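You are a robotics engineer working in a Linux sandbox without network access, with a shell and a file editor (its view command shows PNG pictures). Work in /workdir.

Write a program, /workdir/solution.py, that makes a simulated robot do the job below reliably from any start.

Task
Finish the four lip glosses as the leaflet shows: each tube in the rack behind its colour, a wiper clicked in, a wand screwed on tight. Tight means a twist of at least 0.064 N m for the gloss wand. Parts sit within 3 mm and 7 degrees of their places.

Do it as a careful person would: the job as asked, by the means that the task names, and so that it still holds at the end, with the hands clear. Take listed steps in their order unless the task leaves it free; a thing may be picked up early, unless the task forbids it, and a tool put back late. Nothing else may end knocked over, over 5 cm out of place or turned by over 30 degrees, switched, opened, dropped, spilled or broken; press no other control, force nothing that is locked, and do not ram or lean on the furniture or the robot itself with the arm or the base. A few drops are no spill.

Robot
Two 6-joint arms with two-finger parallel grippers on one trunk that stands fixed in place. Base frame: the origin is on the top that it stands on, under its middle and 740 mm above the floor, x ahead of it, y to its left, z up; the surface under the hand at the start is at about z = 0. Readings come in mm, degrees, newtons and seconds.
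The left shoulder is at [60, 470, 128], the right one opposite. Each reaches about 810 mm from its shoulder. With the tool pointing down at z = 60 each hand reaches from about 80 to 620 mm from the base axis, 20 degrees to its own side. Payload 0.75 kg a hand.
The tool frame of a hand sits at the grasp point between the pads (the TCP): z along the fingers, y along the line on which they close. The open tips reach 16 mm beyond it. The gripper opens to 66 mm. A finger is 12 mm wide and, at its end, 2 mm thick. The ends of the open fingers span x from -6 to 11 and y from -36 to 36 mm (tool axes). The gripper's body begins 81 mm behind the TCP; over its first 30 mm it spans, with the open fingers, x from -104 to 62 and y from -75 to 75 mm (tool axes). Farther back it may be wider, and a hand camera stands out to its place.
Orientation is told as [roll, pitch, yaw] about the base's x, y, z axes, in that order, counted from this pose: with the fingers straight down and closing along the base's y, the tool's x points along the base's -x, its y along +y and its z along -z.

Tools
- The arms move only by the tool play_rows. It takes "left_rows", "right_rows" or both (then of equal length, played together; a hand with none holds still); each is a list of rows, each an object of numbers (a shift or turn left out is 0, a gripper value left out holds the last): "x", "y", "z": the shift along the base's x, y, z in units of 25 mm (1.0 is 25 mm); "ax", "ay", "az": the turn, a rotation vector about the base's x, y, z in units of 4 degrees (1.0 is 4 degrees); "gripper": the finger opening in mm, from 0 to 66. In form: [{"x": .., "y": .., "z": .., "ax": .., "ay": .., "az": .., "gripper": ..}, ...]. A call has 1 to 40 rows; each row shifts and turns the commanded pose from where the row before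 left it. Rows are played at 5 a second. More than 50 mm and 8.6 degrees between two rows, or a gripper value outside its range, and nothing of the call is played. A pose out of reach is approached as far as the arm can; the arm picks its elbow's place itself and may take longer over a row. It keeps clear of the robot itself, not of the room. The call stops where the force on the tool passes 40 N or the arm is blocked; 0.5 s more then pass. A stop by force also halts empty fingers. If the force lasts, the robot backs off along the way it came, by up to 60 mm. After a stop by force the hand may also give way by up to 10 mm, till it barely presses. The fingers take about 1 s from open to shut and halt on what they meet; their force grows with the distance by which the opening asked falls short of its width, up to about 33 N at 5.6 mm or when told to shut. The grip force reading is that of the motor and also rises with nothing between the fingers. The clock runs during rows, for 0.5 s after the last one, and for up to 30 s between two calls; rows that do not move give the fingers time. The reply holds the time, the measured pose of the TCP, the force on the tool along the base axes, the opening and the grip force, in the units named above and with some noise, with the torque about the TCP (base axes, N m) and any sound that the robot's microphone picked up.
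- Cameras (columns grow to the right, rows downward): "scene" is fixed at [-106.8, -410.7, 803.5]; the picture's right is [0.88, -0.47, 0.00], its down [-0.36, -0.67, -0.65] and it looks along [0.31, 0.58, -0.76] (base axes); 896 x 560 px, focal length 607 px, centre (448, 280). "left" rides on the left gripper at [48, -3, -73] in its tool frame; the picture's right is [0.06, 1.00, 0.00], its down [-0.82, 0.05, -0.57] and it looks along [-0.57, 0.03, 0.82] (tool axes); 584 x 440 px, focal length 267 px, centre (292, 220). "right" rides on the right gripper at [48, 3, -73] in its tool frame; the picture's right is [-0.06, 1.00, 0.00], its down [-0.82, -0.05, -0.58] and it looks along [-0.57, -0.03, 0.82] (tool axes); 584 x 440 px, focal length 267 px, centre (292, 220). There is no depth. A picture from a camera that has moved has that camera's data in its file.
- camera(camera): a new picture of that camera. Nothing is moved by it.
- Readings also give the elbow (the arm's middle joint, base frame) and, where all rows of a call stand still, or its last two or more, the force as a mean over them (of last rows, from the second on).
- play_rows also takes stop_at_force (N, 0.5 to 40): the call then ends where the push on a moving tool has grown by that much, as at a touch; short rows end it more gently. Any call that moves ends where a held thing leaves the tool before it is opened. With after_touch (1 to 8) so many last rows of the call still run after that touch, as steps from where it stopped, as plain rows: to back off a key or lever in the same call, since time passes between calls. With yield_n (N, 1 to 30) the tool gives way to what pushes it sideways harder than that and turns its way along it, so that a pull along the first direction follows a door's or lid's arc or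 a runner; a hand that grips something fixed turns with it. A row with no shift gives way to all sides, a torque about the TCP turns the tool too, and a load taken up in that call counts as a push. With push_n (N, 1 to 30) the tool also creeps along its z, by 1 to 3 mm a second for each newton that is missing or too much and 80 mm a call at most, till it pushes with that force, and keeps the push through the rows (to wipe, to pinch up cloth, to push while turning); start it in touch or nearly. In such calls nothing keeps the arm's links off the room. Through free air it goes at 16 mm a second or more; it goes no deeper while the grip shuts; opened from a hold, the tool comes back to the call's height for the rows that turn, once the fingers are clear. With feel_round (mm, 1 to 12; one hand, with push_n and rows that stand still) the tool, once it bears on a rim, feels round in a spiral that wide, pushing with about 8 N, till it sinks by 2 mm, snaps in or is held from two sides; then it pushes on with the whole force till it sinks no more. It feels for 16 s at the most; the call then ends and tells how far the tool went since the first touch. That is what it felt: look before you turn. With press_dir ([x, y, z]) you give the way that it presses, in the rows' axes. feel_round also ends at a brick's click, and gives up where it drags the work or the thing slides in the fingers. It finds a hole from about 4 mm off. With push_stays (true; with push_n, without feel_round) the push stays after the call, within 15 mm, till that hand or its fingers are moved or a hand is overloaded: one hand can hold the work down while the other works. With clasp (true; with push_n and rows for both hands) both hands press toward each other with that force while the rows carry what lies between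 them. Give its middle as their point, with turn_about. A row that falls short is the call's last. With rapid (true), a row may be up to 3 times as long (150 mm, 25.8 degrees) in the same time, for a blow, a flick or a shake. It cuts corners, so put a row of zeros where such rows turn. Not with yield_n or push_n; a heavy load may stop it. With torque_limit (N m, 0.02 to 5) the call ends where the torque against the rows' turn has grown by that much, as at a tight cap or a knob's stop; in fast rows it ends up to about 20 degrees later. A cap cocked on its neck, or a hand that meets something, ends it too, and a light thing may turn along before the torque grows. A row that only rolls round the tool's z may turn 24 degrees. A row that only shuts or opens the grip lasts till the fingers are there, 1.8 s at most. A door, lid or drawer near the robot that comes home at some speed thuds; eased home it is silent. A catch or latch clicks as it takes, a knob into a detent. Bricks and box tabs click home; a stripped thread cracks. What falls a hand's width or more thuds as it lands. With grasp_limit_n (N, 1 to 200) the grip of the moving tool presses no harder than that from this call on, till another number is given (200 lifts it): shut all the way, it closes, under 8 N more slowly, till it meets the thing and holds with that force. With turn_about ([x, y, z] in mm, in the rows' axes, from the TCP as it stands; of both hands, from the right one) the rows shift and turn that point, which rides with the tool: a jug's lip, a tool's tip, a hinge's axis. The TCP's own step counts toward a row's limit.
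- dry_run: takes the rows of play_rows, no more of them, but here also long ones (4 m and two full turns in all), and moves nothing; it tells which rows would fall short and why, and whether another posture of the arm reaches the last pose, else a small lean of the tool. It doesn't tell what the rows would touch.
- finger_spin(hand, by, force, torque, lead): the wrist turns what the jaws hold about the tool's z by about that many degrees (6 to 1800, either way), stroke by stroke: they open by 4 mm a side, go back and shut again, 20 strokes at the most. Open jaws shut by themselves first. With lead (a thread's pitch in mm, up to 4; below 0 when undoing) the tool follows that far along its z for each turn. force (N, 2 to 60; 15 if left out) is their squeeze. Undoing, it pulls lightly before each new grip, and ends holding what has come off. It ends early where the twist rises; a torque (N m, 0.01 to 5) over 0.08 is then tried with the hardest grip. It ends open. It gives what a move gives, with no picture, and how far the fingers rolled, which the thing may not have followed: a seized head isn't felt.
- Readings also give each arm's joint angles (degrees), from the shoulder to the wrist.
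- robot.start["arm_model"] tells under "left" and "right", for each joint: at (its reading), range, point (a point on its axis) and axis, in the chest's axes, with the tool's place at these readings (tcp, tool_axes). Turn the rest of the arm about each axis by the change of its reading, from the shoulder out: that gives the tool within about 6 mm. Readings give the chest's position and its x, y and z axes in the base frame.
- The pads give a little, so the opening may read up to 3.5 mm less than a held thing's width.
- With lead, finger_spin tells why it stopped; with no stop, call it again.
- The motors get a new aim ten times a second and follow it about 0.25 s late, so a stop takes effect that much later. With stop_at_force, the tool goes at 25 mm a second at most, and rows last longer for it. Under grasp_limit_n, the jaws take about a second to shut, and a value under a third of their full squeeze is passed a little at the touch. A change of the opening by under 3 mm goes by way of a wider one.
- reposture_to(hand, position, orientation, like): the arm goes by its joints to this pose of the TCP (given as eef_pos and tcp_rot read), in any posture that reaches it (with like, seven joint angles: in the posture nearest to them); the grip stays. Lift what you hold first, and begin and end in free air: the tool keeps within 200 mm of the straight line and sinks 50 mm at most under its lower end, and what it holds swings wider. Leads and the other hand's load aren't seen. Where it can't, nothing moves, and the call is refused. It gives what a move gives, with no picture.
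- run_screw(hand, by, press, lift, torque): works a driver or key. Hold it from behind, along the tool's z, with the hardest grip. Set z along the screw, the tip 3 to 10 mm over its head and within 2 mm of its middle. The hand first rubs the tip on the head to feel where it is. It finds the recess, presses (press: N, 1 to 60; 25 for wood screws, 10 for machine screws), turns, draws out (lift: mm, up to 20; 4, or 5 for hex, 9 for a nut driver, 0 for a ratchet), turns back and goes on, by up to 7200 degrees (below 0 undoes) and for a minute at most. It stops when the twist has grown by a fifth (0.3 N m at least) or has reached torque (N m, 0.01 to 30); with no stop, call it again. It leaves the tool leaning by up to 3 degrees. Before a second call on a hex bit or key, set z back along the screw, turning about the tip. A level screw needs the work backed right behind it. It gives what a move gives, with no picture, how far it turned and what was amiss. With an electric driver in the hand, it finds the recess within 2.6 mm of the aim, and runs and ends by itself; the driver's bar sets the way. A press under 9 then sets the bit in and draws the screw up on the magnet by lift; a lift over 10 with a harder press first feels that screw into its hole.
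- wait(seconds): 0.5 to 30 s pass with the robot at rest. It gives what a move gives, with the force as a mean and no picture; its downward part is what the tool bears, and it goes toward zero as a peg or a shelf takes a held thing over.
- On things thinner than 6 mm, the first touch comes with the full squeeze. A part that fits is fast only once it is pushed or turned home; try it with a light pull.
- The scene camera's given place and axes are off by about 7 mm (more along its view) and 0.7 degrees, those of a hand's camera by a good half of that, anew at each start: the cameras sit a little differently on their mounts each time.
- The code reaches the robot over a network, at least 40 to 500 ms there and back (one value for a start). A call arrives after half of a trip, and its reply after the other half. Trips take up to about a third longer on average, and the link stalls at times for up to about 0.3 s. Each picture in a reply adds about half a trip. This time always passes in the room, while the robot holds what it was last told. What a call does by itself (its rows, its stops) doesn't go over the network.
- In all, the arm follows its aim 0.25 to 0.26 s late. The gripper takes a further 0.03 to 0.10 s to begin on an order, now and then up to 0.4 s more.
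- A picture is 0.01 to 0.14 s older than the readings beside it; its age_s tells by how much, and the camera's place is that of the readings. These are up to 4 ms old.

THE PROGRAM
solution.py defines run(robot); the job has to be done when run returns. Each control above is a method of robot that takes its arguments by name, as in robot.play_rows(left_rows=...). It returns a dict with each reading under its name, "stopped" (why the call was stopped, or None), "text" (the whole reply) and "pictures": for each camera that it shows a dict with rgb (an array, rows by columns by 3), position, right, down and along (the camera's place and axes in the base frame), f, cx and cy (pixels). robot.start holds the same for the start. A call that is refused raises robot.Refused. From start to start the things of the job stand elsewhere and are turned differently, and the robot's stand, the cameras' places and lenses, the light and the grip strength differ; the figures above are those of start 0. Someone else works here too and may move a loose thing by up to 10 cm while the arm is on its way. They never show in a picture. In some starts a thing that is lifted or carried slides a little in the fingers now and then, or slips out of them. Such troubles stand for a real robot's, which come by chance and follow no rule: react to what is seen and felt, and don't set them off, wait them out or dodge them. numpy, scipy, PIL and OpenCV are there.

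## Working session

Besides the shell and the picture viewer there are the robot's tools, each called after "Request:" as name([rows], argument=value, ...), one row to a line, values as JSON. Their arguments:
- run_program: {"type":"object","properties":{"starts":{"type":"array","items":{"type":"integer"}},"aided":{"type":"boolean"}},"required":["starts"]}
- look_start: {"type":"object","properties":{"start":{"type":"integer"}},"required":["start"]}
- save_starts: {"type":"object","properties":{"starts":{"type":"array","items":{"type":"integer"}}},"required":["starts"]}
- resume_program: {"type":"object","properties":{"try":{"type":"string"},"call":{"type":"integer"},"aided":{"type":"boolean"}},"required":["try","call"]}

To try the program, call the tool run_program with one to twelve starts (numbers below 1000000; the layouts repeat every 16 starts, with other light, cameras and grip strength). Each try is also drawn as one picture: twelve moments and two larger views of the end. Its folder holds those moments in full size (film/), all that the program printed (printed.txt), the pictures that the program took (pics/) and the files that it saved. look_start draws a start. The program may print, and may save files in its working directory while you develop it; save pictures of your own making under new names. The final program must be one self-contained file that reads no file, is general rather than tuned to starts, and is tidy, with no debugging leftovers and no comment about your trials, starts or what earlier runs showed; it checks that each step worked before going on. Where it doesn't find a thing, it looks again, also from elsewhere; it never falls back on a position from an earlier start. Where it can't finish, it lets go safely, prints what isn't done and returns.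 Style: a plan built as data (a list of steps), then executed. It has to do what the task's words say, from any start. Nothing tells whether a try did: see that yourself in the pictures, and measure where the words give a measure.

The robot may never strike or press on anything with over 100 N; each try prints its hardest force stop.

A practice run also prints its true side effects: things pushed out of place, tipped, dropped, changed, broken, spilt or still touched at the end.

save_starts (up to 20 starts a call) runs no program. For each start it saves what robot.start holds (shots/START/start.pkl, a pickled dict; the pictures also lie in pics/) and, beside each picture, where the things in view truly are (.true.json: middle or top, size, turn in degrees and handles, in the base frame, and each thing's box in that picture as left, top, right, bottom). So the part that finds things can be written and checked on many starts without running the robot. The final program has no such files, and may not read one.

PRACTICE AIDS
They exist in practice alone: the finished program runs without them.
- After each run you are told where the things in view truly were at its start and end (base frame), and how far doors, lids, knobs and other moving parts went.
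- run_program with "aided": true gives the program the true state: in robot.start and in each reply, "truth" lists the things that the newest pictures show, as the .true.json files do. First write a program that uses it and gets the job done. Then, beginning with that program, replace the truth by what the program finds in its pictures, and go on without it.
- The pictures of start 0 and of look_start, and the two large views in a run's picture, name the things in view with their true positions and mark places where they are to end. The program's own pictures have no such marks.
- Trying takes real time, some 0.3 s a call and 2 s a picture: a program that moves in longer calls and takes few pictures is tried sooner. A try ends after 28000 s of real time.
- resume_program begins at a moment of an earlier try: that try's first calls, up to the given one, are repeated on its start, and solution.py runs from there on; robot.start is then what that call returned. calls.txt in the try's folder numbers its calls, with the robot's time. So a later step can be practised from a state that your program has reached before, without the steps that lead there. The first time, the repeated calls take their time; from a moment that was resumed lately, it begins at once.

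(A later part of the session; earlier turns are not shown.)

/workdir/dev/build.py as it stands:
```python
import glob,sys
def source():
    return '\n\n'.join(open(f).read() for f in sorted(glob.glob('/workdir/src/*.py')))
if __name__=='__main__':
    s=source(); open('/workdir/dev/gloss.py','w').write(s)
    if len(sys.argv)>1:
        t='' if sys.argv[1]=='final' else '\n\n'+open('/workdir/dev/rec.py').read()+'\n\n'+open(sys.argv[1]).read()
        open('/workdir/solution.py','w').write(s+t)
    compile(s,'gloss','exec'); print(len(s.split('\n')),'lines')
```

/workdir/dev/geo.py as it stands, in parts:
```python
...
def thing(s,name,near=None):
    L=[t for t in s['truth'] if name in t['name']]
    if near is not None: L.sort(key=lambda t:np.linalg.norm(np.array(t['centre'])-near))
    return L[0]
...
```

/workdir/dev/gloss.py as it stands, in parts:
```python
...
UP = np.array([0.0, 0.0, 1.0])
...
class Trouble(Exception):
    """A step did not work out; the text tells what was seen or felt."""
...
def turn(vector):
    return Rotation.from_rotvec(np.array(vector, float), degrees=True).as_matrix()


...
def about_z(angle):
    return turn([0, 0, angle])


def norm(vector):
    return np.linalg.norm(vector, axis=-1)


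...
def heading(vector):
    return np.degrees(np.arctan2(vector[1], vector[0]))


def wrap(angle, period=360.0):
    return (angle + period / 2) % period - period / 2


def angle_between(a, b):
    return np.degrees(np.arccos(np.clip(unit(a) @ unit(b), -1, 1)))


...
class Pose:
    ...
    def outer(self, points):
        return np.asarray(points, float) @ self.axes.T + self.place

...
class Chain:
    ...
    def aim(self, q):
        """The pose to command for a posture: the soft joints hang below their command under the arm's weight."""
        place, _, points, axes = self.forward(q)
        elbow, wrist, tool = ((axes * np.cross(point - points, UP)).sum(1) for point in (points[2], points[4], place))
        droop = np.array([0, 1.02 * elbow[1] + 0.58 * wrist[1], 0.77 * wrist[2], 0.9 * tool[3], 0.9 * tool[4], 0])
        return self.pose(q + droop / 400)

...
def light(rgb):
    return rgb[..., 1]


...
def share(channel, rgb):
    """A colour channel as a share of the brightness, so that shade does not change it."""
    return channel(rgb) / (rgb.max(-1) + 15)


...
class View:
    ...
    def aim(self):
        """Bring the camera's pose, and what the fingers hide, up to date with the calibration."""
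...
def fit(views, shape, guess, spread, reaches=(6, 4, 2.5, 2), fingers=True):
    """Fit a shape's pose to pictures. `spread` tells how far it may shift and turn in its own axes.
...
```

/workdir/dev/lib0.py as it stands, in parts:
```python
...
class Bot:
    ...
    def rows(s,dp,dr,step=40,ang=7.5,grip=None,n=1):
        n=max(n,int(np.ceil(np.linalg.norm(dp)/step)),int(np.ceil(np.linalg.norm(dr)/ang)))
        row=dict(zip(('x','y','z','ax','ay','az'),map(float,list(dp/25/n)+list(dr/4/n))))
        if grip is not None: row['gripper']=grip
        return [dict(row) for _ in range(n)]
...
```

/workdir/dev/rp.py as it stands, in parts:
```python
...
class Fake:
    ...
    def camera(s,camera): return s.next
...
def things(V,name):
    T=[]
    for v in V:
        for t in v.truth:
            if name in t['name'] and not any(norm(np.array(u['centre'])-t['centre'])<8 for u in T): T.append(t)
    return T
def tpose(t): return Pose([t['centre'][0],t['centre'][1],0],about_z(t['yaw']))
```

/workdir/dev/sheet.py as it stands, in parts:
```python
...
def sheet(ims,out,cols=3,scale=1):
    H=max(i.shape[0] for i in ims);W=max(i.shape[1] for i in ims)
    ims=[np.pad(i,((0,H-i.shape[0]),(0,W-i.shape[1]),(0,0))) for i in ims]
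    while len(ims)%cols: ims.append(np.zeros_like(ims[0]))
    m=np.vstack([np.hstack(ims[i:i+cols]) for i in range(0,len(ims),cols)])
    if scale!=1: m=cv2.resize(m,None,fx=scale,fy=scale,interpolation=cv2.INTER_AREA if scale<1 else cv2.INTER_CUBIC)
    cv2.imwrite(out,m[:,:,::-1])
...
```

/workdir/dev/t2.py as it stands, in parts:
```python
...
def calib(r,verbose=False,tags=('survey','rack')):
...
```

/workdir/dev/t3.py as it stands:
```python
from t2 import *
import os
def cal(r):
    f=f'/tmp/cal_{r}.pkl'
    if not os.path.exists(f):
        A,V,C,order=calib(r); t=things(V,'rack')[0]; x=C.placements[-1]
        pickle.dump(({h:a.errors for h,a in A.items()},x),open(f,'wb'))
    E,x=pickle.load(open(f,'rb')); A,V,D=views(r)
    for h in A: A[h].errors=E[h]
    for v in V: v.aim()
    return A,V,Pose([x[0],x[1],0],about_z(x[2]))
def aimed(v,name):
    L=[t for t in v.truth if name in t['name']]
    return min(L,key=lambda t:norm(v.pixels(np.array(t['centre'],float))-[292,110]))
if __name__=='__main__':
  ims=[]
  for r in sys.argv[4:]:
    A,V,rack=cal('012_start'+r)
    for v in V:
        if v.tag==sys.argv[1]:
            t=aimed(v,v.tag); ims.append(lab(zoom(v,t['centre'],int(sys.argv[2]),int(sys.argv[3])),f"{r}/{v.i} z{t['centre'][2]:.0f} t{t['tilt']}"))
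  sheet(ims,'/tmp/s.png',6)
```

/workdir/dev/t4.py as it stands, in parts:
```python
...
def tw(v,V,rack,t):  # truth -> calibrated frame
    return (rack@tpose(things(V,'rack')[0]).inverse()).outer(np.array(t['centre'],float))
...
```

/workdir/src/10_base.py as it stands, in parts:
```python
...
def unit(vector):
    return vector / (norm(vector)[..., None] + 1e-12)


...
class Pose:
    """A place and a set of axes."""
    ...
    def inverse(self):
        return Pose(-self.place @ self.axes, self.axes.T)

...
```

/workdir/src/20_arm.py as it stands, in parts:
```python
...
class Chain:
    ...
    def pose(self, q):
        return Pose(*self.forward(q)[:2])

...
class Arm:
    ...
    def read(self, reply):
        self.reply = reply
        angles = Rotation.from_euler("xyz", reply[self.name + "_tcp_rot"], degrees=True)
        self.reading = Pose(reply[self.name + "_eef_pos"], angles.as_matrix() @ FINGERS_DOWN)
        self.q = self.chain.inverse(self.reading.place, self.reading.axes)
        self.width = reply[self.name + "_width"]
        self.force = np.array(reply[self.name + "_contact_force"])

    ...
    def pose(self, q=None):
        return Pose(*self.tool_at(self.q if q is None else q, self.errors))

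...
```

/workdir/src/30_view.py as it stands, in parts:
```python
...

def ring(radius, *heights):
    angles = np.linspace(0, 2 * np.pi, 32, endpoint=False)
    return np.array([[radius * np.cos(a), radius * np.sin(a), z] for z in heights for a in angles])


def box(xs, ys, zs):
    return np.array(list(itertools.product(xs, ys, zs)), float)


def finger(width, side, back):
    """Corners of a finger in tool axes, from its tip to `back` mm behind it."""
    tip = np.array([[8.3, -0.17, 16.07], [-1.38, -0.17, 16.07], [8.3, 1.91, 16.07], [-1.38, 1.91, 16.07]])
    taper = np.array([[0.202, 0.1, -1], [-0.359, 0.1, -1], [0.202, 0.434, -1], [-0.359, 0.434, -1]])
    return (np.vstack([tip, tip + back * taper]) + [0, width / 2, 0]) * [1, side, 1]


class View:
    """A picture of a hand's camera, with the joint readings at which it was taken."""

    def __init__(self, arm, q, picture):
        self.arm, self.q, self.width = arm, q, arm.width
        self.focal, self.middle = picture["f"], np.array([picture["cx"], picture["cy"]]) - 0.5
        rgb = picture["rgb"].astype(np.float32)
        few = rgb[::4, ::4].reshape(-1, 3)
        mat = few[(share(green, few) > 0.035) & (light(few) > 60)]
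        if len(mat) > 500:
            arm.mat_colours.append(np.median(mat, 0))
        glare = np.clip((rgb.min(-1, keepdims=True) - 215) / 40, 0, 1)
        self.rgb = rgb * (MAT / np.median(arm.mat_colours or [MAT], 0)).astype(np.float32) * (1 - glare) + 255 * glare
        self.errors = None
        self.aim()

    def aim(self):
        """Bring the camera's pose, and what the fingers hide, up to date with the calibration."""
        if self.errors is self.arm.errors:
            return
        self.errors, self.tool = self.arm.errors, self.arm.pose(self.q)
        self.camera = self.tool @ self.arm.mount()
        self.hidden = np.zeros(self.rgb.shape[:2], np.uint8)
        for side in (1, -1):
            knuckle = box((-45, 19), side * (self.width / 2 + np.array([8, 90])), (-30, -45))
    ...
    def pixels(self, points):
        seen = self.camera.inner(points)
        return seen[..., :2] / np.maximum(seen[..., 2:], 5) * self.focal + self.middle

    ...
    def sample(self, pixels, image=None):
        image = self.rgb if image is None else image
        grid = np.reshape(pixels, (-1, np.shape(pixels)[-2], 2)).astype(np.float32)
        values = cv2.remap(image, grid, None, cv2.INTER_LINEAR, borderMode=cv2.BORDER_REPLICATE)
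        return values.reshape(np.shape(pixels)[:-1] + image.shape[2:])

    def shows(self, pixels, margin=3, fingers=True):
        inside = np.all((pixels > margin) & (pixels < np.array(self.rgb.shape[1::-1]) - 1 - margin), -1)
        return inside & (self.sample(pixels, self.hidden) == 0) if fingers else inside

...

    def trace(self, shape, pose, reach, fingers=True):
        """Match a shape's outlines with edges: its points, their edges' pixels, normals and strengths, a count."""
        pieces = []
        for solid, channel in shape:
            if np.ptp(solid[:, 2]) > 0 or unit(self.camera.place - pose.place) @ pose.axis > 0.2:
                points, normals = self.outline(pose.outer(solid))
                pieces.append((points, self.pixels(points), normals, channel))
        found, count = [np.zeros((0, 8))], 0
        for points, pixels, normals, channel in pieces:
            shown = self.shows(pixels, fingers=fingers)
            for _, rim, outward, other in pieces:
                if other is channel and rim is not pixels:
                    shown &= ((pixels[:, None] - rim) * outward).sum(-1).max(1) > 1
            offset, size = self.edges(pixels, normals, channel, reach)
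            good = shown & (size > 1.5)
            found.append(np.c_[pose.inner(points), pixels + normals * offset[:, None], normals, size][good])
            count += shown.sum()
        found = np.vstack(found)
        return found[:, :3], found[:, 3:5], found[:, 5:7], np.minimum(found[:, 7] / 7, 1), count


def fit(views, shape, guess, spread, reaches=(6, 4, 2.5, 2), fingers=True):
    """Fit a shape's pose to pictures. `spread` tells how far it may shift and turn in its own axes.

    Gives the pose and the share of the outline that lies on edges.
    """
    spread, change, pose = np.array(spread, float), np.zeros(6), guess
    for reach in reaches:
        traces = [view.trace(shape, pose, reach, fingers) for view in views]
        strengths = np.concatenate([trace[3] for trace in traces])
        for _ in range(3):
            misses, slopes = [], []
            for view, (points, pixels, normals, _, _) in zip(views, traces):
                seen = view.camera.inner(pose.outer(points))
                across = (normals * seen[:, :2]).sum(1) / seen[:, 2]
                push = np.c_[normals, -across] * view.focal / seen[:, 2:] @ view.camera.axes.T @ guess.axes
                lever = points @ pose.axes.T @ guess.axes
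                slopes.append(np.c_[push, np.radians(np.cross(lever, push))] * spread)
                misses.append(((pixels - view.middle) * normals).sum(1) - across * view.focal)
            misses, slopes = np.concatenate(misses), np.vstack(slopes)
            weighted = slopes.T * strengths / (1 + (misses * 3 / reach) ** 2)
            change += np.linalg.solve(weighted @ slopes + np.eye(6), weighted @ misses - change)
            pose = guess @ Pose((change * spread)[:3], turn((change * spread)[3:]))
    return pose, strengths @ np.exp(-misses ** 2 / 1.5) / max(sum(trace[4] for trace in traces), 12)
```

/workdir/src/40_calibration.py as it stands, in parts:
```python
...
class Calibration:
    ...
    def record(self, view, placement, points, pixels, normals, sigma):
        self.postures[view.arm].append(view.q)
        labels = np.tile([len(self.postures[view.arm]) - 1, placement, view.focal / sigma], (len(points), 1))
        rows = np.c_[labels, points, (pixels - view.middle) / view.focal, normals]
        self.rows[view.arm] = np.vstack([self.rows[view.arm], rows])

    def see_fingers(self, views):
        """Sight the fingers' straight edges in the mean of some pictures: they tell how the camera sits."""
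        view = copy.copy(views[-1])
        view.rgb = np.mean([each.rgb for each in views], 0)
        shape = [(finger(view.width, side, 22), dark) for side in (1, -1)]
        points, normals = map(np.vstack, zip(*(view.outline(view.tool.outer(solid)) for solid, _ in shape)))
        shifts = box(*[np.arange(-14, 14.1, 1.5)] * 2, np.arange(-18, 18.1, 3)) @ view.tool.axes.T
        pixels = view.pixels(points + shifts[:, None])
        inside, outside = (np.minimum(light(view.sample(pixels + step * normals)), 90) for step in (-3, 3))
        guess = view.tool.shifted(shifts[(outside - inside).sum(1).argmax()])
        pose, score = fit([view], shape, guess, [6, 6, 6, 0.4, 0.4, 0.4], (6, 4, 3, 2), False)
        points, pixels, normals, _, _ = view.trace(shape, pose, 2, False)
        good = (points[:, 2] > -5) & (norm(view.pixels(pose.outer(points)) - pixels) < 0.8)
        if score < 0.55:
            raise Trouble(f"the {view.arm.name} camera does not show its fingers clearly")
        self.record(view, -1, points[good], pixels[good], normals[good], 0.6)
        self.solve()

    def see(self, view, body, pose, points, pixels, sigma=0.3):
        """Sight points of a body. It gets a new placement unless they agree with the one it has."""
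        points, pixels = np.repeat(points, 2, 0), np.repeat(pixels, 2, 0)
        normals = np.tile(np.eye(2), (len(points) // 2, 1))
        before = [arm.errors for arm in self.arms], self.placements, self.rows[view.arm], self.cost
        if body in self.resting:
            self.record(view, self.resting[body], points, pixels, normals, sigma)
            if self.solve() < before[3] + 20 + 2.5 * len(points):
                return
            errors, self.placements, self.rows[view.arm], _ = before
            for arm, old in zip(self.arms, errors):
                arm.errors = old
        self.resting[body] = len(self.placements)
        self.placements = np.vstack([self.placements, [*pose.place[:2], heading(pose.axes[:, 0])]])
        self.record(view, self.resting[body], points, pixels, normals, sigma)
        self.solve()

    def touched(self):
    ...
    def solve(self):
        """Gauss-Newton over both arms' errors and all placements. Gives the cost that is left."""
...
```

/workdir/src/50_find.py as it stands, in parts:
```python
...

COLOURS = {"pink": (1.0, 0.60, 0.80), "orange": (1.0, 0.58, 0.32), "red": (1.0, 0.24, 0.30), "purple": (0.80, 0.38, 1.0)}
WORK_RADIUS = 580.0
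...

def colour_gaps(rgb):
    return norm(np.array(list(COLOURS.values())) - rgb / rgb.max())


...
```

```bash
cd /workdir; python - <<'E'
s=open('src/10_base.py').read()
s+='''

def ring(radius, *heights):
    angles = np.linspace(0, 2 * np.pi, 32, endpoint=False)
    return np.array([[radius * np.cos(a), radius * np.sin(a), z] for z in heights for a in angles])


def box(xs, ys, zs):
    return np.array(list(itertools.product(xs, ys, zs)), float)


def block(xs, ys, zs, rounded=False):
    """A box, or the upright cylinder within it: the pose of its middle, its half sizes, and which it is."""
    spans = np.array([xs, ys, zs], float)
    return Pose(spans.mean(1)), np.ptp(spans, axis=1) / 2, rounded


def rod(radius, zs, x=0.0, y=0.0):
    return block((x - radius, x + radius), (y - radius, y + radius), zs, True)


def placed(blocks, pose):
    return [(pose @ middle, half, rounded) for middle, half, rounded in blocks]


class Solids:
    """Blocks that stand in the way of a hand or of a line of sight."""

    def __init__(self, blocks):
        poses, halves, rounded = zip(*blocks)
        self.halves, self.rounded = np.array(halves, np.float32).T, np.array(rounded)
        self.axes = np.array([pose.axes for pose in poses], np.float32).transpose(1, 2, 0).reshape(3, -1)
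        self.origins = np.array([pose.inverse().place for pose in poses], np.float32).T

    def inner(self, points):
        flat = np.asarray(points, np.float32).reshape(-1, 3) @ self.axes
        return flat.reshape(np.shape(points)[:-1] + self.origins.shape) + self.origins

    def distance(self, points):
        """From each point to the nearest block; below zero inside one."""
        spans = np.abs(self.inner(points))
        spans[..., 0, self.rounded] = np.hypot(spans[..., 0, self.rounded], spans[..., 1, self.rounded])
        spans[..., 1, self.rounded] = 0
        beyond = spans - self.halves
        return (np.sqrt((np.maximum(beyond, 0) ** 2).sum(-2)) + np.minimum(beyond.max(-2), 0)).min(-1)

    def hide(self, eye, points):
        """Whether a block lies between the eye and each point, by more than a graze."""
        start = self.inner(eye)
        way = self.inner(points + 3 * unit(eye - points)) - start + 1e-4
        first, second = (-self.halves - start) / way, (self.halves - start) / way
        enters, leaves = np.minimum(first, second).max(-2), np.maximum(first, second).min(-2)
        return ((enters < leaves) & (enters < 1) & (leaves > 0)).any(-1)
'''
open('src/10_base.py','w').write(s)
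s=open('src/30_view.py').read()
a=s.index('def ring('); b=s.index('def finger(')
s=s[:a]+s[b:]
s=s.replace("def trace(self, shape, pose, reach, fingers=True):","def trace(self, shape, pose, reach, screens=None, fingers=True):")
s=s.replace('''            shown = self.shows(pixels, fingers=fingers)
''','''            shown = self.shows(pixels, fingers=fingers)
            if screens:
                shown &= ~screens.hide(self.camera.place, points)
''')
s=s.replace("reaches=(6, 4, 2.5, 2), fingers=True):","reaches=(6, 4, 2.5, 2), screens=None, fingers=True):")
s=s.replace("view.trace(shape, pose, reach, fingers)","view.trace(shape, pose, reach, screens, fingers)")
open('src/30_view.py','w').write(s)
s=open('src/40_calibration.py').read()
s=s.replace("(6, 4, 3, 2), False)","(6, 4, 3, 2), fingers=False)").replace("pose, 2, False)","pose, 2, fingers=False)")
open('src/40_calibration.py','w').write(s)
E
cd dev; python build.py; cat > a.py <<'E'
from t3 import *
CELL=4.0
XS,YS=np.arange(20,620,CELL),np.arange(-620,620,CELL)
G=box(XS,YS,(0,)).reshape(len(XS),len(YS),3)
ims=[]
for r in '0 1 12 14'.split():
    A,V,rack=cal('012_start'+r); S=0;W=1e-3
    for v in V:
        if v.tag in('survey','rack'):
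            px=v.pixels(G+[0,0,3]); w=v.shows(px)&(unit(G-v.camera.place)[...,2]<-.5); S=S+v.sample(px)*w[...,None]; W=W+w[...,None]
    M=S/W; ims.append(np.clip(M*1.15,0,255).astype('u1')[::-1,::-1])
    t=things(V,'tube tray')[0]; l=things(V,'leaflet')[0]
    for p in (t['centre'],np.array(l['centre'])-[80,0,0]):
        i,j=int((p[0]-20)/4),int((p[1]+620)/4); print(M[i,j],M[i,j+10],end=' ')
    print()
sheet(ims,'/tmp/s.png',2,2.5)
E
python a.py
```

```text
732 lines
[127.93 120.24 136.6 ] [129.84 122.44 137.99] [153.45 155.24 146.91] [156.31 157.72 149.71] 
[144.99 134.58 155.44] [133.98 124.04 143.13] [157.1  155.87 150.06] [150.76 150.02 143.73] 
[124.7  111.42 126.98] [112.68 101.79 115.78] [147.31 141.64 131.78] [156.79 150.83 139.51] 
[137.04 127.84 148.56] [134.82 125.17 145.32] [151.06 151.35 144.26] [160.53 160.75 153.79] 
```

View /tmp/s.png

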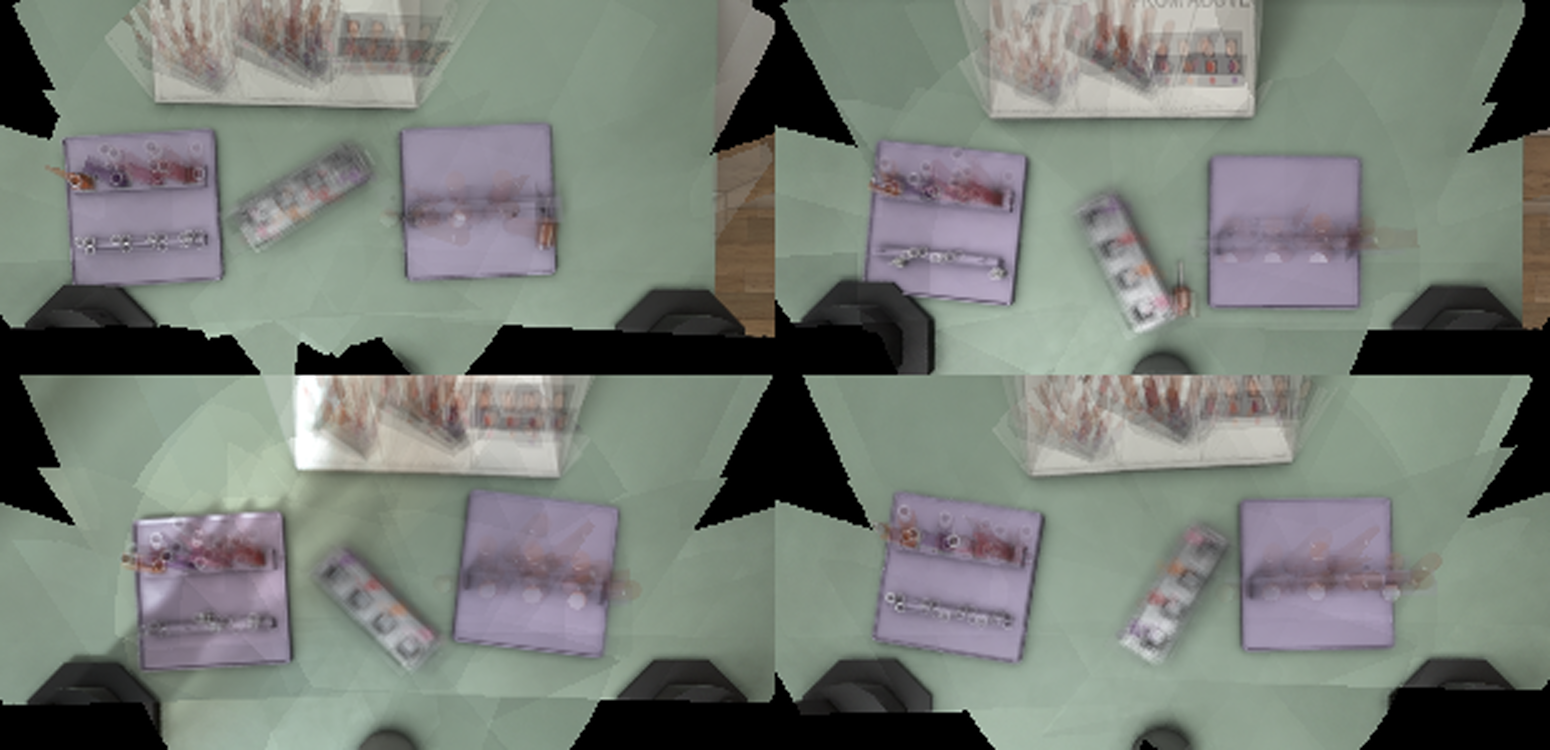

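```bash
cd /workdir; cat > src/45_things.py <<'E'
# ---------------------------------------------------------------- the things of the job

COLOURS = {"pink": (1.0, 0.60, 0.80), "orange": (1.0, 0.58, 0.32), "red": (1.0, 0.24, 0.30), "purple": (0.80, 0.38, 1.0)}
WORK_RADIUS = 580.0
RACK_TOP = 27.0
DOTS = box((-78, -26, 26, 78), (-18.2,), (RACK_TOP,))
POCKETS = DOTS + [0, 27, 0]
DOT = [(ring(8, 0), vivid)]
NESTS, PEGS, HOLES = (box((-81, -27, 27, 81), (y,), (z,)) for y, z in ((45, 64), (-55, 27), (-20, 91)))
TRAY_FLOOR = block((-120, 120), (-120, 120), (0, 5))


class Kind:
    """What a kind of thing looks like and what room it takes. A part's origin is the middle of its top."""

    def __init__(self, name, shape, blocks, **facts):
        self.name, self.shape, self.blocks = name, shape, blocks
        self.__dict__.update(facts)


class Thing:
    def __init__(self, kind, pose, colour=None):
        self.kind, self.pose, self.colour = kind, pose, colour

    def blocks(self):
        return placed(self.kind.blocks, self.pose)

    def heart(self):
        return self.pose.outer([0, 0, -self.kind.heart])


RACK = Kind("rack",
            [(ring(8, 0) + dot, vivid) for dot in DOTS]
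            + [(box((-103.7, 103.7), (-30.75, 30.75), (0, RACK_TOP)), not_green)],
            [block((-103.7, 103.7), (-30.75, 30.75), (0, RACK_TOP))])
TRAY_SHAPE = [(box((-120, 120), (-120, 120), (0, 7)), not_green)]
TUBE_TRAY = Kind("tube tray", TRAY_SHAPE,
                 [TRAY_FLOOR, block((-104, 104), (28, 62), (0, 11.7)), block((-100, 100), (-62, -48), (0, 14.7))]
                 + [rod(2.5, (14, 22), x, y) for x, y, _ in PEGS])
WAND_TRAY = Kind("wand tray", TRAY_SHAPE,
                 [TRAY_FLOOR, block((-108, 108), (-37, -3), (50, 55))]
                 + [block((x - 2, x + 2), (-37, -3), (0, 50)) for x in (-106, 106)])
LEAFLET = Kind("leaflet", [], placed([block((-5, 60), (-215, 215), (0, 295))], Pose([0, 0, 0], turn([0, 24, 0]))))

# length and width; heart: depth of the part that stands out in pictures; depth: where the pads take it;
# pad: which point of the pads does; squeeze: in N; spins: the grasps round its axis; lying: its tilt at rest.
TUBE = Kind("tube",
            [(ring(7.75, 0), light), (ring(5.35, 0), dark), (box((-8.55, 8.55), (-8.55, 8.55), (-17.5, -56)), vivid)],
            [rod(7.75, (-12, 0)), block((-11, 11), (-11, 11), (-59, -12))],
            length=59, width=22, heart=36, depth=23, pad=(3, 0, 11), squeeze=200, spins=range(0, 360, 90), lying=90)
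WIPER = Kind("wiper",
             [(ring(7.25, 0, -3), white), (np.vstack([ring(4.9, -3, -9.5), ring(3.3, -12)]), white), (ring(5.4, 0), dark)],
             [rod(7.25, (-3, 0)), rod(4.9, (-12, -3))],
             length=12, width=14.5, heart=2, depth=1.5, pad=(3.5, 0, 13.2), squeeze=12, spins=range(0, 360, 15), lying=76)
WAND = Kind("wand",
            [(ring(11.3, -1.3, -36), glass), (ring(1.8, -37, -78), glass)],
            [rod(11.3, (-36, 0)), rod(2, (-78, -36))],
            length=78, width=22.6, heart=18, depth=19, pad=(3, 0, 11), squeeze=200, spins=range(0, 360, 15), lying=90)
SLOTS = {TUBE: (TUBE_TRAY, NESTS), WIPER: (TUBE_TRAY, PEGS), WAND: (WAND_TRAY, HOLES)}
E
python - <<'E'
s=open('/workdir/src/50_find.py').read()
a=s.index('COLOURS ='); b=s.index('def colour_gaps')
s=s[:a]+'''CELL = 4.0
GRID = box(np.arange(20, 620, CELL), np.arange(-600, 600, CELL), (0,)).reshape(150, 300, 3)


'''+s[b:]
s+='''

def marks(view, kind):
    """How much each pixel looks like a thing of this kind."""
    rgb = view.rgb
    if kind is WIPER:
        rims = cv2.morphologyEx(rgb.min(-1), cv2.MORPH_TOPHAT, np.ones((9, 9)))
        return np.clip(cv2.GaussianBlur(np.clip((rims - 20) / 50, 0, 1), (0, 0), 4) * 4, 0, 1)
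    if kind is LEAFLET:
        return 1.0 * (light(rgb) > 115) * (np.abs(share(green, rgb)) < 0.045) - (share(green, rgb) > 0.06)
    if kind in (TUBE, WAND):
        return cv2.GaussianBlur(np.clip(share(vivid if kind is TUBE else copper, rgb) * 12 - 1.6, 0, 1), (0, 0), 3)
    return np.clip(share(not_green, rgb) / 0.06, -1, 1)


def level_maps(views, kind, levels):
    """How much each cell of the grid looks like a thing of this kind, at each level, by all pictures."""
    total, count = 0.0, 0.5
    for view in views:
        steep = unit(GRID - view.camera.place)[..., 2] < -0.5
        pixels = np.array([view.pixels(GRID + [0, 0, z]) for z in levels])
        shown = view.shows(pixels) & steep
        total, count = total + shown * view.sample(pixels, marks(view, kind).astype(np.float32)), count + shown
    return total / count


def find_patch(evidence, half, headings):
    """The pose of the rectangle whose rim best parts the evidence from its lack, and how well it does."""
    around = box(*[np.arange(-60, 61) * CELL] * 2, (0,)).reshape(121, 121, 3)
    best = (None, -np.inf)
    for angle in headings:
        beyond = (np.abs(around @ about_z(angle))[..., :2] - half).max(-1)
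        kernel = np.clip(-beyond / CELL, -1, 1) * (np.abs(beyond) < 24)
        match = cv2.filter2D(evidence, -1, kernel / np.abs(kernel).sum(), borderType=cv2.BORDER_CONSTANT)
        if match.max() > best[1]:
            best = Pose(GRID.reshape(-1, 3)[match.argmax()], about_z(angle)), match.max()
    return best


def find_leaflet(views):
    """The leaflet's pose: the middle of its foot, with x pointing the way that it leans."""
    pose, score = find_patch(level_maps(views, LEAFLET, [2])[0], (40, 210), np.arange(-30, 31, 1.5))
    if score < 0.3:
        raise Trouble("the leaflet is not in the pictures")
    return pose @ Pose([-40, 0, 0])


def find_trays(views):
    """The poses of the two trays, but for quarter turns."""
    evidence, poses = level_maps(views, TUBE_TRAY, [5])[0], []
    for _ in range(2):
        pose, score = find_patch(evidence, (120, 120), range(0, 90, 3))
        if score < 0.45:
            raise Trouble("a tray is not in the pictures")
        evidence[np.abs(pose.inner(GRID)).max(-1) < 120] = -0.5
        poses.append(fit(best_views(views, pose.place), TRAY_SHAPE, pose, [6, 6, 0, 0, 0, 3], (8, 5, 3))[0])
    return poses


def best_views(views, point, screens=None, count=5):
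    """The pictures that show a point largest."""
    def usable(view):
        shown = view.shows(view.pixels(point + ring(8, 0)), 5).mean() > 0.8
        return shown and not (screens and screens.hide(view.camera.place, point))

    return sorted(filter(usable, views), key=lambda view: norm(view.camera.place - point))[:count]


def blobs(views, kind, levels, taken):
    """Points at which many pictures show something like this kind, outside the solids that are taken."""
    votes, points = level_maps(views, kind, levels), GRID + np.multiply.outer(levels, UP)[:, None, None]
    votes[norm(points) > WORK_RADIUS] = 0
    points, votes = points[votes > 0.25], votes[votes > 0.25]
    free = taken.distance(points) > 0
    points, votes, found = points[free], votes[free], []
    while len(points) and len(found) < 6:
        gaps = norm(points - points[votes.argmax()])
        found.append(np.average(points[gaps < 16], 0, np.maximum(votes[gaps < 16] - 0.8 * votes.max(), 0)))
        points, votes = points[gaps > 26], votes[gaps > 26]
    return found


def likeness(views, thing, screens):
    """How well the colour within a part's outline suits its kind, from 0 to 1."""
    if thing.kind is WIPER:
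        return 1.0
    inside = thing.heart() + thing.pose.axes @ np.array([0, 0, 1.0]) * np.linspace(-12, 12, 9)[:, None]
    rgb = np.vstack([view.sample(view.pixels(inside)) for view in views])
    return min(1.0, 1.6 * np.mean((share(vivid if thing.kind is TUBE else copper, rgb) > 0.14) | (rgb.min(-1) > 190)))


def fit_stray(views, kind, heart, screens):
    """Fit a part of which only the place is known, standing or lying any way. Gives it and its score."""
    views = best_views(views, heart)
    if len(views) < 2:
        return None, 0.0
    attitudes = [about_z(angle) @ turn([0, kind.lying, 0]) for angle in range(0, 360, 30)]
    attitudes += [about_z(angle) for angle in ((0, 30, 60) if kind is TUBE else (0,))] + [turn([180, 0, 0])]
    spread = [4, 4, 4, 12, 12, 12 if kind is TUBE else 0]
    rough = [fit(views[:4], kind.shape, Pose(heart + kind.heart * axes[:, 2], axes), spread, (7, 4), screens)
             for axes in attitudes]
    rough.sort(key=lambda found: -found[1])
    fine = [fit(views, kind.shape, pose, spread, (5, 3, 2), screens) for pose, _ in rough[:4]]
    pose, score = max(fine, key=lambda found: found[1])
    return Thing(kind, pose), score * likeness(views, Thing(kind, pose), screens)
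'''
open('/workdir/src/50_find.py','w').write(s)
E
cd dev; python build.py; cat > t20.py <<'E'
from t4 import *
def setup(r):
    A,V,rack=cal('012_start'+r); W=[v for v in V if v.tag in('survey','rack')]
    return A,V,W,rack
if __name__=='__main__':
 for r in sys.argv[1:]:
    A,V,W,rack=setup(r); t0=time.time(); L=find_leaflet(W); T=find_trays(W); t1=time.time()
    l=things(V,'leaflet')[0]; lp=tpose(l); print(r,'leaflet',L.place-lp.outer([0,-96.5,0]),wrap(heading(L.axes[:,0])-l['yaw'],90),'%.1f s'%(t1-t0))
    fixed=[Thing(RACK,rack)]
    for k in (TUBE_TRAY,WAND_TRAY):
        t=things(V,k.name)[0]; c=tw(None,V,rack,t); p=min(T,key=lambda p:norm(p.place-c)); d=wrap(t['yaw']-heading(p.axes[:,0]),90); p=p@Pose([0,0,0],about_z(t['yaw']-heading(p.axes[:,0])-d))
        print('  ',k.name,(p.place-c)[:2],'%.1f'%d); fixed.append(Thing(k,p))
    screens=Solids([b for t in fixed for b in t.blocks()]); found=[]
    for kind in (TUBE,WIPER,WAND):
        tray=[t for t in fixed if t.kind is SLOTS[kind][0]][0]; out=[]; TT=[t for t in things(V,kind.name) if 'tray' not in t['name']]; n=0
        for s in SLOTS[kind][1]:
            g=tray.pose@Pose(s); vs=best_views(W,g.place); p,sc=fit(vs,kind.shape,g,[2,2,1.5,3,3,2*(kind is TUBE)],(5,3,2),screens); th=Thing(kind,p); lk=likeness(vs,th,screens)
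            e=min(norm(tw(None,V,rack,t)-p.outer([0,0,-kind.length/2])) for t in TT)
            out.append('%d %.2f %.2f %s'%(len(vs),sc,lk,'ok %.1f'%e if e<5 else 'EMPTY'))
            if e<5: found.append(th); n+=1
        print('  ',kind.name,' | '.join(out))
    for kind in (TUBE,WIPER,WAND):
        TT=[t for t in things(V,kind.name) if 'tray' not in t['name']]
        if sum(t.kind is kind for t in found)==4: continue
        t0=time.time(); taken=Solids([(m,h+8,r_) for t in found for m,h,r_ in t.blocks()]+[(m,h+[-2,-2,6],r_) for m,h,r_ in fixed[0].blocks()])
        B=blobs(W,kind,np.arange(8,80,6.) if kind is not WIPER else np.arange(6,32,5.),taken); t1=time.time()
        for b in B:
            th,sc=fit_stray(W,kind,b,screens)
            if th is None: continue
            t=min(TT,key=lambda t:norm(tw(None,V,rack,t)-th.pose.outer([0,0,-kind.length/2]))); e=th.pose.outer([0,0,-kind.length/2])-tw(None,V,rack,t)
            print('     ',kind.name,b.round(),'%.2f'%sc,'tilt %.0f'%angle_between(th.pose.axis,UP),(e.round(1),t['tilt']) if norm(e)<40 else '')
        print('      %.1f %.1f s'%(t1-t0,time.time()-t1))
E
python t20.py 0 1 2 4 7 11 12 14
```

```text
893 lines
0 leaflet [-2.5  -0.64  0.  ] -0.5 2.6 s
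   tube tray [ 2.27 -0.18] 0.6
   wand tray [-1.6  -0.27] 0.4
   tube 3 0.60 0.65 ok 1.5 | 4 0.56 1.00 ok 2.6 | 5 0.65 1.00 ok 2.1 | 5 0.69 1.00 ok 1.5
   wiper 4 0.68 1.00 ok 2.2 | 4 0.74 1.00 ok 1.6 | 4 0.81 1.00 ok 1.6 | 5 0.85 1.00 ok 1.2
   wand 4 0.27 0.36 EMPTY | 4 0.79 1.00 ok 1.9 | 5 0.65 1.00 ok 3.5 | 5 0.22 0.32 EMPTY
      wand [487. 168.  71.] 0.37 tilt 91 
      wand [268. -26.  56.] 0.85 tilt 4 (array([-1.1,  0.3,  0.1]), 3)
      wand [483. 142.  64.] 0.36 tilt 91 
      wand [ 250. -259.   13.] 0.57 tilt 89 (array([-2.3, -0.3, -4.7]), 92)
      wand [481.  70.  63.] 0.46 tilt 80 
      wand [478.  40.  65.] 0.33 tilt 87 
      2.4 4.9 s
1 leaflet [ 2.49 -5.32  0.  ] -1.0 2.9 s
   tube tray [-2.36  1.91] 0.0
   wand tray [1.95 0.31] 0.5
   tube 4 0.61 1.00 EMPTY | 4 0.57 1.00 ok 3.1 | 5 0.65 1.00 ok 3.7 | 5 0.66 1.00 ok 3.2
   wiper 5 0.25 1.00 EMPTY | 5 0.66 1.00 ok 3.4 | 5 0.72 1.00 ok 3.0 | 5 0.19 1.00 EMPTY
   wand 5 0.10 0.00 EMPTY | 4 0.84 1.00 ok 2.1 | 4 0.74 1.00 ok 2.4 | 5 0.78 1.00 ok 2.7
      tube [462.  47.  65.] 0.44 tilt 97 
      tube [468.  74.  71.] 0.47 tilt 173 
      tube [483.  99.  72.] 0.46 tilt 174 
      tube [491.  73.  58.] 0.48 tilt 99 
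      tube [485.  47.  47.] 0.47 tilt 113 
      tube [460.  21.  56.] 0.39 tilt 81 
      2.6 4.3 s
      wiper [131. -29.  17.] 0.40 tilt 73 
      wiper [180. 253.  12.] 0.76 tilt 3 (array([-1.1, -0.1, -0.5]), 0)
      wiper [175. -29.  12.] 0.43 tilt 80 
      wiper [494.  22.  16.] 0.45 tilt 145 
      wiper [468.  30.  31.] 0.49 tilt 124 
      wiper [520.  17.   9.] 0.43 tilt 70 
      1.7 4.7 s
      wand [468.  73.  71.] 0.45 tilt 95 
      wand [463.  46.  63.] 0.42 tilt 80 
      wand [147. -29.  13.] 0.65 tilt 93 (array([ 4.6, -0. , -0.9]), 90)
      wand [127. -38.  12.] 0.32 tilt 100 (array([-9.9, -7.3, -7.7]), 90)
      wand [485.  99.  72.] 0.34 tilt 86 
      wand [491.  73.  59.] 0.46 tilt 87 
      2.3 4.8 s
2 leaflet [-4.68  3.64  0.  ] -1.0 2.8 s
   tube tray [5.69 0.4 ] -0.1
   wand tray [-0.77 -0.37] 0.3
   tube 5 0.48 1.00 ok 4.6 | 5 0.42 1.00 EMPTY | 5 0.45 1.00 EMPTY | 5 0.49 1.00 ok 4.0
   wiper 5 0.52 1.00 EMPTY | 5 0.62 1.00 ok 4.1 | 5 0.66 1.00 ok 3.1 | 5 0.78 1.00 ok 2.5
   wand 5 0.78 1.00 ok 1.1 | 5 0.76 1.00 ok 2.0 | 5 0.76 1.00 ok 1.8 | 5 0.11 0.14 EMPTY
      tube [343. 248.  21.] 0.52 tilt 3 (array([ 3.3,  1.4, -3. ]), 0)
      tube [501.  17.  70.] 0.38 tilt 164 
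      tube [ 254. -361.   61.] 0.53 tilt 169 
      tube [492. -10.  67.] 0.35 tilt 63 
      tube [345. 302.  21.] 0.43 tilt 2 (array([ 4.6,  1.5, -3.7]), 0)
      tube [334. 241.  46.] 0.30 tilt 5 (array([-1.5, -4.9,  8.4]), 0)
      2.4 4.3 s
      wiper [537. -13.  28.] 0.36 tilt 99 
      wiper [523. 140.  29.] 0.38 tilt 75 
      wiper [550. 142.  23.] 0.36 tilt 82 
      wiper [555.  17.  30.] 0.33 tilt 103 
      wiper [246. 359.  22.] 0.54 tilt 12 (array([ 5.8,  1. , -2.3]), 0)
      wiper [501. 119.  30.] 0.53 tilt 98 
      1.5 4.3 s
      wand [501.  17.  70.] 0.40 tilt 93 
      wand [ 253. -363.   66.] 0.86 tilt 7 (array([-3.1,  0.3,  1. ]), 7)
      wand [492. -10.  67.] 0.39 tilt 76 
      wand [341. 246.  29.] 0.48 tilt 11 
      wand [478. 128.  46.] 0.44 tilt 77 
      wand [512.  43.  73.] 0.40 tilt 104 
      2.6 4.5 s
4 leaflet [0.5  7.64 0.  ] 0.5 2.5 s
   tube tray [4.38 1.3 ] -1.0
   wand tray [ 0.11 -0.47] -1.1
   tube 2 0.57 1.00 ok 0.8 | 5 0.39 1.00 EMPTY | 5 0.55 1.00 ok 3.7 | 5 0.52 1.00 ok 2.2
   wiper 3 0.55 1.00 ok 4.9 | 4 0.56 1.00 ok 4.6 | 5 0.61 1.00 ok 4.3 | 5 0.62 1.00 ok 3.6
   wand 4 0.14 0.00 EMPTY | 4 0.77 1.00 ok 2.9 | 5 0.58 1.00 ok 1.7 | 4 0.64 1.00 ok 2.1
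      tube [542.  83.  58.] 0.27 tilt 101 
      tube [552. 134.  70.] 0.51 tilt 173 
      tube [559. 106.  56.] 0.53 tilt 169 
      tube [366. 341.  65.] 0.15 tilt 90 (array([-21.3,   4.2,  30.8]), 0)
      tube [551. 160.  74.] 0.32 tilt 100 
      tube [548.  36.  66.] 0.11 tilt 97 
      2.3 4.7 s
      wand [552. 134.  69.] 0.47 tilt 97 
      wand [548.  36.  67.] 0.45 tilt 14 
      wand [556. 106.  58.] 0.53 tilt 73 
      wand [550.  83.  70.] 0.49 tilt 12 
      wand [ 230. -526.   26.] 0.39 tilt 82 
      wand [ 245. -515.   47.] 0.29 tilt 90 
      2.4 4.0 s
7 leaflet [-1.55  3.68  0.  ] 0.5 3.1 s
   tube tray [2.86 1.57] 0.2
   wand tray [-0.99 -0.32] -0.3
   tube 5 0.51 1.00 ok 1.6 | 5 0.44 1.00 ok 2.8 | 5 0.54 1.00 ok 3.3 | 5 0.57 1.00 ok 4.6
   wiper 3 0.23 1.00 EMPTY | 4 0.60 1.00 ok 2.7 | 5 0.60 1.00 ok 1.7 | 5 0.69 1.00 ok 2.1
   wand 5 0.88 1.00 ok 1.0 | 5 0.16 0.53 EMPTY | 5 0.78 1.00 ok 1.8 | 5 0.79 1.00 ok 1.4
      wiper [533.  34.  27.] 0.37 tilt 84 
      wiper [561.  45.  18.] 0.35 tilt 101 
      wiper [571.   3.   9.] 0.33 tilt 164 
      wiper [572.  61.  26.] 0.36 tilt 161 
      wiper [ 527. -110.   29.] 0.58 tilt 82 
      wiper [ 563. -111.   12.] 0.37 tilt 84 
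      1.6 4.6 s
      wand [ 508. -100.   63.] 0.45 tilt 81 
      wand [505.  59.  51.] 0.50 tilt 89 
      wand [506. -73.  72.] 0.45 tilt 91 
      wand [525. -50.  72.] 0.43 tilt 100 
      wand [ 230. -240.   15.] 0.82 tilt 92 (array([-1.5,  0.2, -1.4]), 90)
      wand [529. -76.  60.] 0.44 tilt 85 
      2.7 4.1 s
11 leaflet [-1.5  -0.36  0.  ] 0.5 2.9 s
   tube tray [0.55 1.86] 0.1
   wand tray [1.64 0.61] -0.3
   tube 5 0.60 1.00 ok 3.7 | 5 0.56 1.00 ok 2.9 | 5 0.63 1.00 ok 3.7 | 5 0.63 1.00 ok 3.7
   wiper 5 0.28 1.00 EMPTY | 5 0.69 1.00 ok 1.8 | 5 0.67 1.00 ok 1.2 | 5 0.81 1.00 ok 1.4
   wand 5 0.86 1.00 ok 1.3 | 5 0.81 1.00 ok 1.7 | 5 0.80 1.00 ok 1.8 | 5 0.14 0.21 EMPTY
      wiper [470. 126.  11.] 0.49 tilt 62 
      wiper [518. -44.  23.] 0.34 tilt 81 
      wiper [452. 117.  28.] 0.32 tilt 56 
      wiper [512. 152.  11.] 0.43 tilt 21 
      wiper [489. 141.  26.] 0.65 tilt 34 
      wiper [521. 202.  22.] 0.47 tilt 67 
      1.6 4.4 s
      wand [502.   5.  64.] 0.44 tilt 98 
      wand [509.  31.  69.] 0.43 tilt 84 
      wand [521.  58.  72.] 0.43 tilt 96 
      wand [ 204. -378.   15.] 0.59 tilt 92 (array([ 2.4,  2.2, -1.6]), 91)
      wand [492. 164.  52.] 0.47 tilt 97 
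      wand [507. -21.  70.] 0.48 tilt 11 
      2.3 4.4 s
12 leaflet [-2.55  6.68  0.  ] 0.5 2.9 s
   tube tray [3.07 0.63] -0.2
   wand tray [-1.19 -0.24] -0.1
   tube 5 0.55 1.00 ok 3.7 | 5 0.60 1.00 ok 2.0 | 5 0.54 1.00 ok 1.9 | 5 0.54 1.00 ok 1.7
   wiper 5 0.47 1.00 ok 3.2 | 5 0.16 1.00 EMPTY | 5 0.67 1.00 ok 1.9 | 5 0.73 1.00 ok 1.8
   wand 5 0.83 1.00 ok 1.6 | 5 0.79 1.00 ok 2.4 | 5 0.79 1.00 ok 2.4 | 5 0.79 1.00 ok 2.9
      wiper [228. 282.  13.] 0.80 tilt 173 (array([3.6, 1.2, 8.9]), 11)
      wiper [568.  74.  21.] 0.31 tilt 86 
      wiper [518. -98.  29.] 0.29 tilt 176 
      wiper [552. -94.  12.] 0.38 tilt 153 
      wiper [540. -91.  30.] 0.37 tilt 93 
      wiper [548.  79.  31.] 0.38 tilt 98 
      1.6 4.0 s
14 leaflet [ 3.42 -2.04  0.  ] 0.0 2.9 s
   tube tray [-3.02  0.97] -0.1
   wand tray [-1.53 -0.39] -0.1
   tube 5 0.49 0.92 ok 3.5 | 5 0.40 1.00 ok 1.0 | 5 0.45 1.00 ok 1.9 | 5 0.46 1.00 ok 2.0
   wiper 5 0.45 1.00 ok 3.6 | 5 0.53 1.00 ok 4.1 | 5 0.50 1.00 ok 0.9 | 5 0.51 1.00 ok 1.3
   wand 5 0.78 1.00 ok 1.1 | 5 0.70 1.00 ok 1.7 | 5 0.74 1.00 ok 1.5 | 5 0.14 0.89 EMPTY
      wand [506.  12.  69.] 0.43 tilt 88 
      wand [505. -15.  62.] 0.40 tilt 82 
      wand [516.  39.  73.] 0.38 tilt 95 
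      wand [ 277. -366.   65.] 0.73 tilt 7 (array([-2.4,  2.6, -0.9]), 11)
      wand [487. 144.  52.] 0.47 tilt 95 
      wand [506. -86.  64.] 0.43 tilt 91 
      2.3 4.2 s
```

```bash
cd /workdir; python - <<'E'
s=open('src/40_calibration.py').read()
s=s.replace('''        self.resting[body] = len(self.placements)
        self.placements = np.vstack([self.placements, [*pose.place[:2], heading(pose.axes[:, 0])]])
        self.record(view, self.resting[body], points, pixels, normals, sigma)
        self.solve()
''','''        self.resting[body] = self.new_placement(pose)
        self.record(view, self.resting[body], points, pixels, normals, sigma)
        self.solve()

    def see_outline(self, views, thing, screens):
        """Sight a thing's outline in all pictures that show it well, and set its pose by them."""
        placement = self.new_placement(thing.pose)
        for view in views:
            view.aim()
            pose, score = fit([view], thing.kind.shape, thing.pose, [4, 4, 3, 0.7, 0.7, 1], (8, 5, 3, 2), screens)
            points, pixels, normals, _, count = view.trace(thing.kind.shape, pose, 2, screens)
            good = np.flatnonzero(norm(view.pixels(pose.outer(points)) - pixels) < 1)[::2]
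            if score > 0.6 and count > 30 and norm(view.camera.place - pose.place) < 520:
                self.record(view, placement, points[good], pixels[good], normals[good], 1.0)
        self.solve()
        x, y, angle = self.placements[placement]
        thing.pose = Pose([x, y, 0], about_z(angle))

    def new_placement(self, pose):
        self.placements = np.vstack([self.placements, [*pose.place[:2], heading(pose.axes[:, 0])]])
        return len(self.placements) - 1
''')
open('src/40_calibration.py','w').write(s)
E
cd dev; python build.py; cat > t21.py <<'E'
from t4 import *
import os
def setup(r,trays=True):
    A,V,C,order=calib('012_start'+r); W=[v for v in V if v.tag in('survey','rack')]; n=len(C.placements)-1
    T=find_trays(W); fixed=[]
    for k in (TUBE_TRAY,WAND_TRAY):
        t=things(V,k.name)[0]; c=np.array(t['centre']); p=min(T,key=lambda p:norm(p.place-c)); d=wrap(t['yaw']-heading(p.axes[:,0]),90); fixed.append(Thing(k,p@Pose([0,0,0],about_z(t['yaw']-heading(p.axes[:,0])-d))))
    rk=lambda:Pose([*C.placements[n,:2],0],about_z(C.placements[n,2]))
    if trays:
      for t in fixed: C.see_outline(W,t,Solids([b for u in fixed for b in u.blocks()[1:]]+Thing(RACK,rk()).blocks()))
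    for v in V: v.aim()
    return A,V,W,C,[Thing(RACK,rk())]+fixed
if __name__=='__main__':
 for r in sys.argv[1:]:
  for tr in (0,1):
    A,V,W,C,fixed=setup(r,tr); screens=Solids([b for t in fixed for b in t.blocks()]); out=[]
    for kind in (TUBE,WIPER,WAND):
        tray=[t for t in fixed if t.kind is SLOTS[kind][0]][0]; TT=[t for t in things(V,kind.name) if 'tray' not in t['name']]; S=[];E=[];Z=[]
        for s in SLOTS[kind][1]:
            g=tray.pose@Pose(s); vs=best_views(W,g.place); p,sc=fit(vs,kind.shape,g,[2,2,3,3,3,2*(kind is TUBE)],(5,3,2),screens)
            e=min((p.outer([0,0,-kind.length/2])-t['centre'] for t in TT),key=norm)
            if norm(e)<9 and sc>.3:
                S.append(sc);E.append(e)
                cv=[v for v in V if v.tag not in('survey','rack') and norm(v.camera.place-p.place)<230 and v.shows(v.pixels(p.place)[None])[0]]
                if len(cv)>1: Z.append(fit(cv,kind.shape,p,[3,3,5,3,3,0],(6,4,3,2),screens)[0].place[2]-s[2])
        out.append('%s %.2f %s %s'%(kind.name,np.mean(S),np.mean(E,0).round(1),np.round(np.mean(Z),1) if Z else ''))
    print(r,tr,'%.0f'%C.cost,[len(x) for x in C.rows.values()],' | '.join(out))
E
python t21.py 0 1 2 4 > /tmp/o1 & python t21.py 7 11 12 14 > /tmp/o2; wait; cat /tmp/o1 /tmp/o2
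```

```text
910 lines
0 0 46 [173, 159] tube 0.62 [-1.5 -1.3 -0.3] -0.5 | wiper 0.77 [-1.5 -0.6  0.5] 0.1 | wand 0.71 [-5.7 -0.2 -0.2] 0.6
0 1 157 [484, 367] tube 0.62 [-1.4 -2.2 -1.3] -0.8 | wiper 0.80 [-1.5 -1.1 -0.1] 0.1 | wand 0.80 [-7.  -2.1 -0.6] -0.1
1 0 33 [163, 147] tube 0.62 [ 4.  -1.4 -2.1] 0.4 | wiper 0.69 [ 4.1 -0.6 -1.5] 0.6 | wand 0.79 [-0.6 -0.9  0.3] 1.0
1 1 236 [525, 432] tube 0.65 [ 5.2 -0.6 -1.8] -0.3 | wiper 0.72 [ 5.1 -0.1 -1.2] 0.2 | wand 0.78 [ 1.  -0.9 -0.7] 0.4
2 0 46 [168, 157] tube 0.46 [-2.2 -0.5 -2.9] -0.9 | wiper 0.65 [-2.2 -1.5 -1.3] -0.1 | wand 0.77 [-5.5 -1.3  0.6] 0.6
2 1 213 [505, 492] tube 0.63 [ 1.1 -0.3 -2.5] -1.2 | wiper 0.77 [ 1.3 -0.2 -0.8] -0.1 | wand 0.78 [-3.3 -1.2 -0.7] 0.1
4 0 44 [177, 139] tube 0.46 [-6.1  5.5 -2.4] -2.3 | wiper 0.60 [-6.1  4.3 -2.4] -0.5 | wand 0.67 [ 2.4  2.8 -0.3] 0.3
4 1 235 [491, 345] tube 0.55 [-5.4  4.2 -1.9] -2.7 | wiper 0.68 [-4.   4.2 -1.3] -0.3 | wand 0.72 [ 1.2  1.3 -0.6] 0.5
7 0 48 [148, 183] tube 0.51 [-2.3  2.4 -2.4] -3.2 | wiper 0.63 [-2.1  2.4 -0.4] -1.4 | wand 0.82 [-3.4  0.8 -0.3] -0.1
7 1 208 [468, 547] tube 0.61 [ 1.5  2.1 -2.6] -2.2 | wiper 0.75 [ 1.9  2.4 -1. ] -1.0 | wand 0.83 [-1.8  0.3 -0.7] -0.2
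11 0 40 [163, 166] tube 0.60 [-1.1  1.8 -1.9] -1.7 | wiper 0.72 [-1.3  0.3 -0.2] -0.0 | wand 0.82 [ 0.1  0.1 -0.2] 1.0
11 1 169 [496, 487] tube 0.69 [ 1.2  1.2 -2.2] -2.1 | wiper 0.87 [ 1.3  0.4 -0.6] -0.8 | wand 0.83 [ 1.8 -0.3 -0.4] 0.9
12 0 28 [152, 167] tube 0.56 [-5.4  1.8 -1.5] -0.1 | wiper 0.62 [-5.1  0.9 -1.3] 0.4 | wand 0.80 [-2.4  0.7  0.4] 0.5
12 1 226 [502, 506] tube 0.56 [-4.8  1.7 -1.9] -0.9 | wiper 0.65 [-4.1  0.8 -1.3] -0.1 | wand 0.79 [-2.   0.6 -0.4] 0.2
14 0 57 [148, 179] tube 0.46 [ 1.6 -3.1 -0.6] 0.3 | wiper 0.51 [ 0.9 -2.   0.8] 1.7 | wand 0.75 [ 2.4 -1.9 -0.9] 0.2
14 1 228 [488, 482] tube 0.62 [ 0.  -1.7 -1.9] -0.0 | wiper 0.77 [-0.1 -2.1 -0.1] 1.4 | wand 0.75 [ 1.8 -2.6 -0.7] 0.4
```

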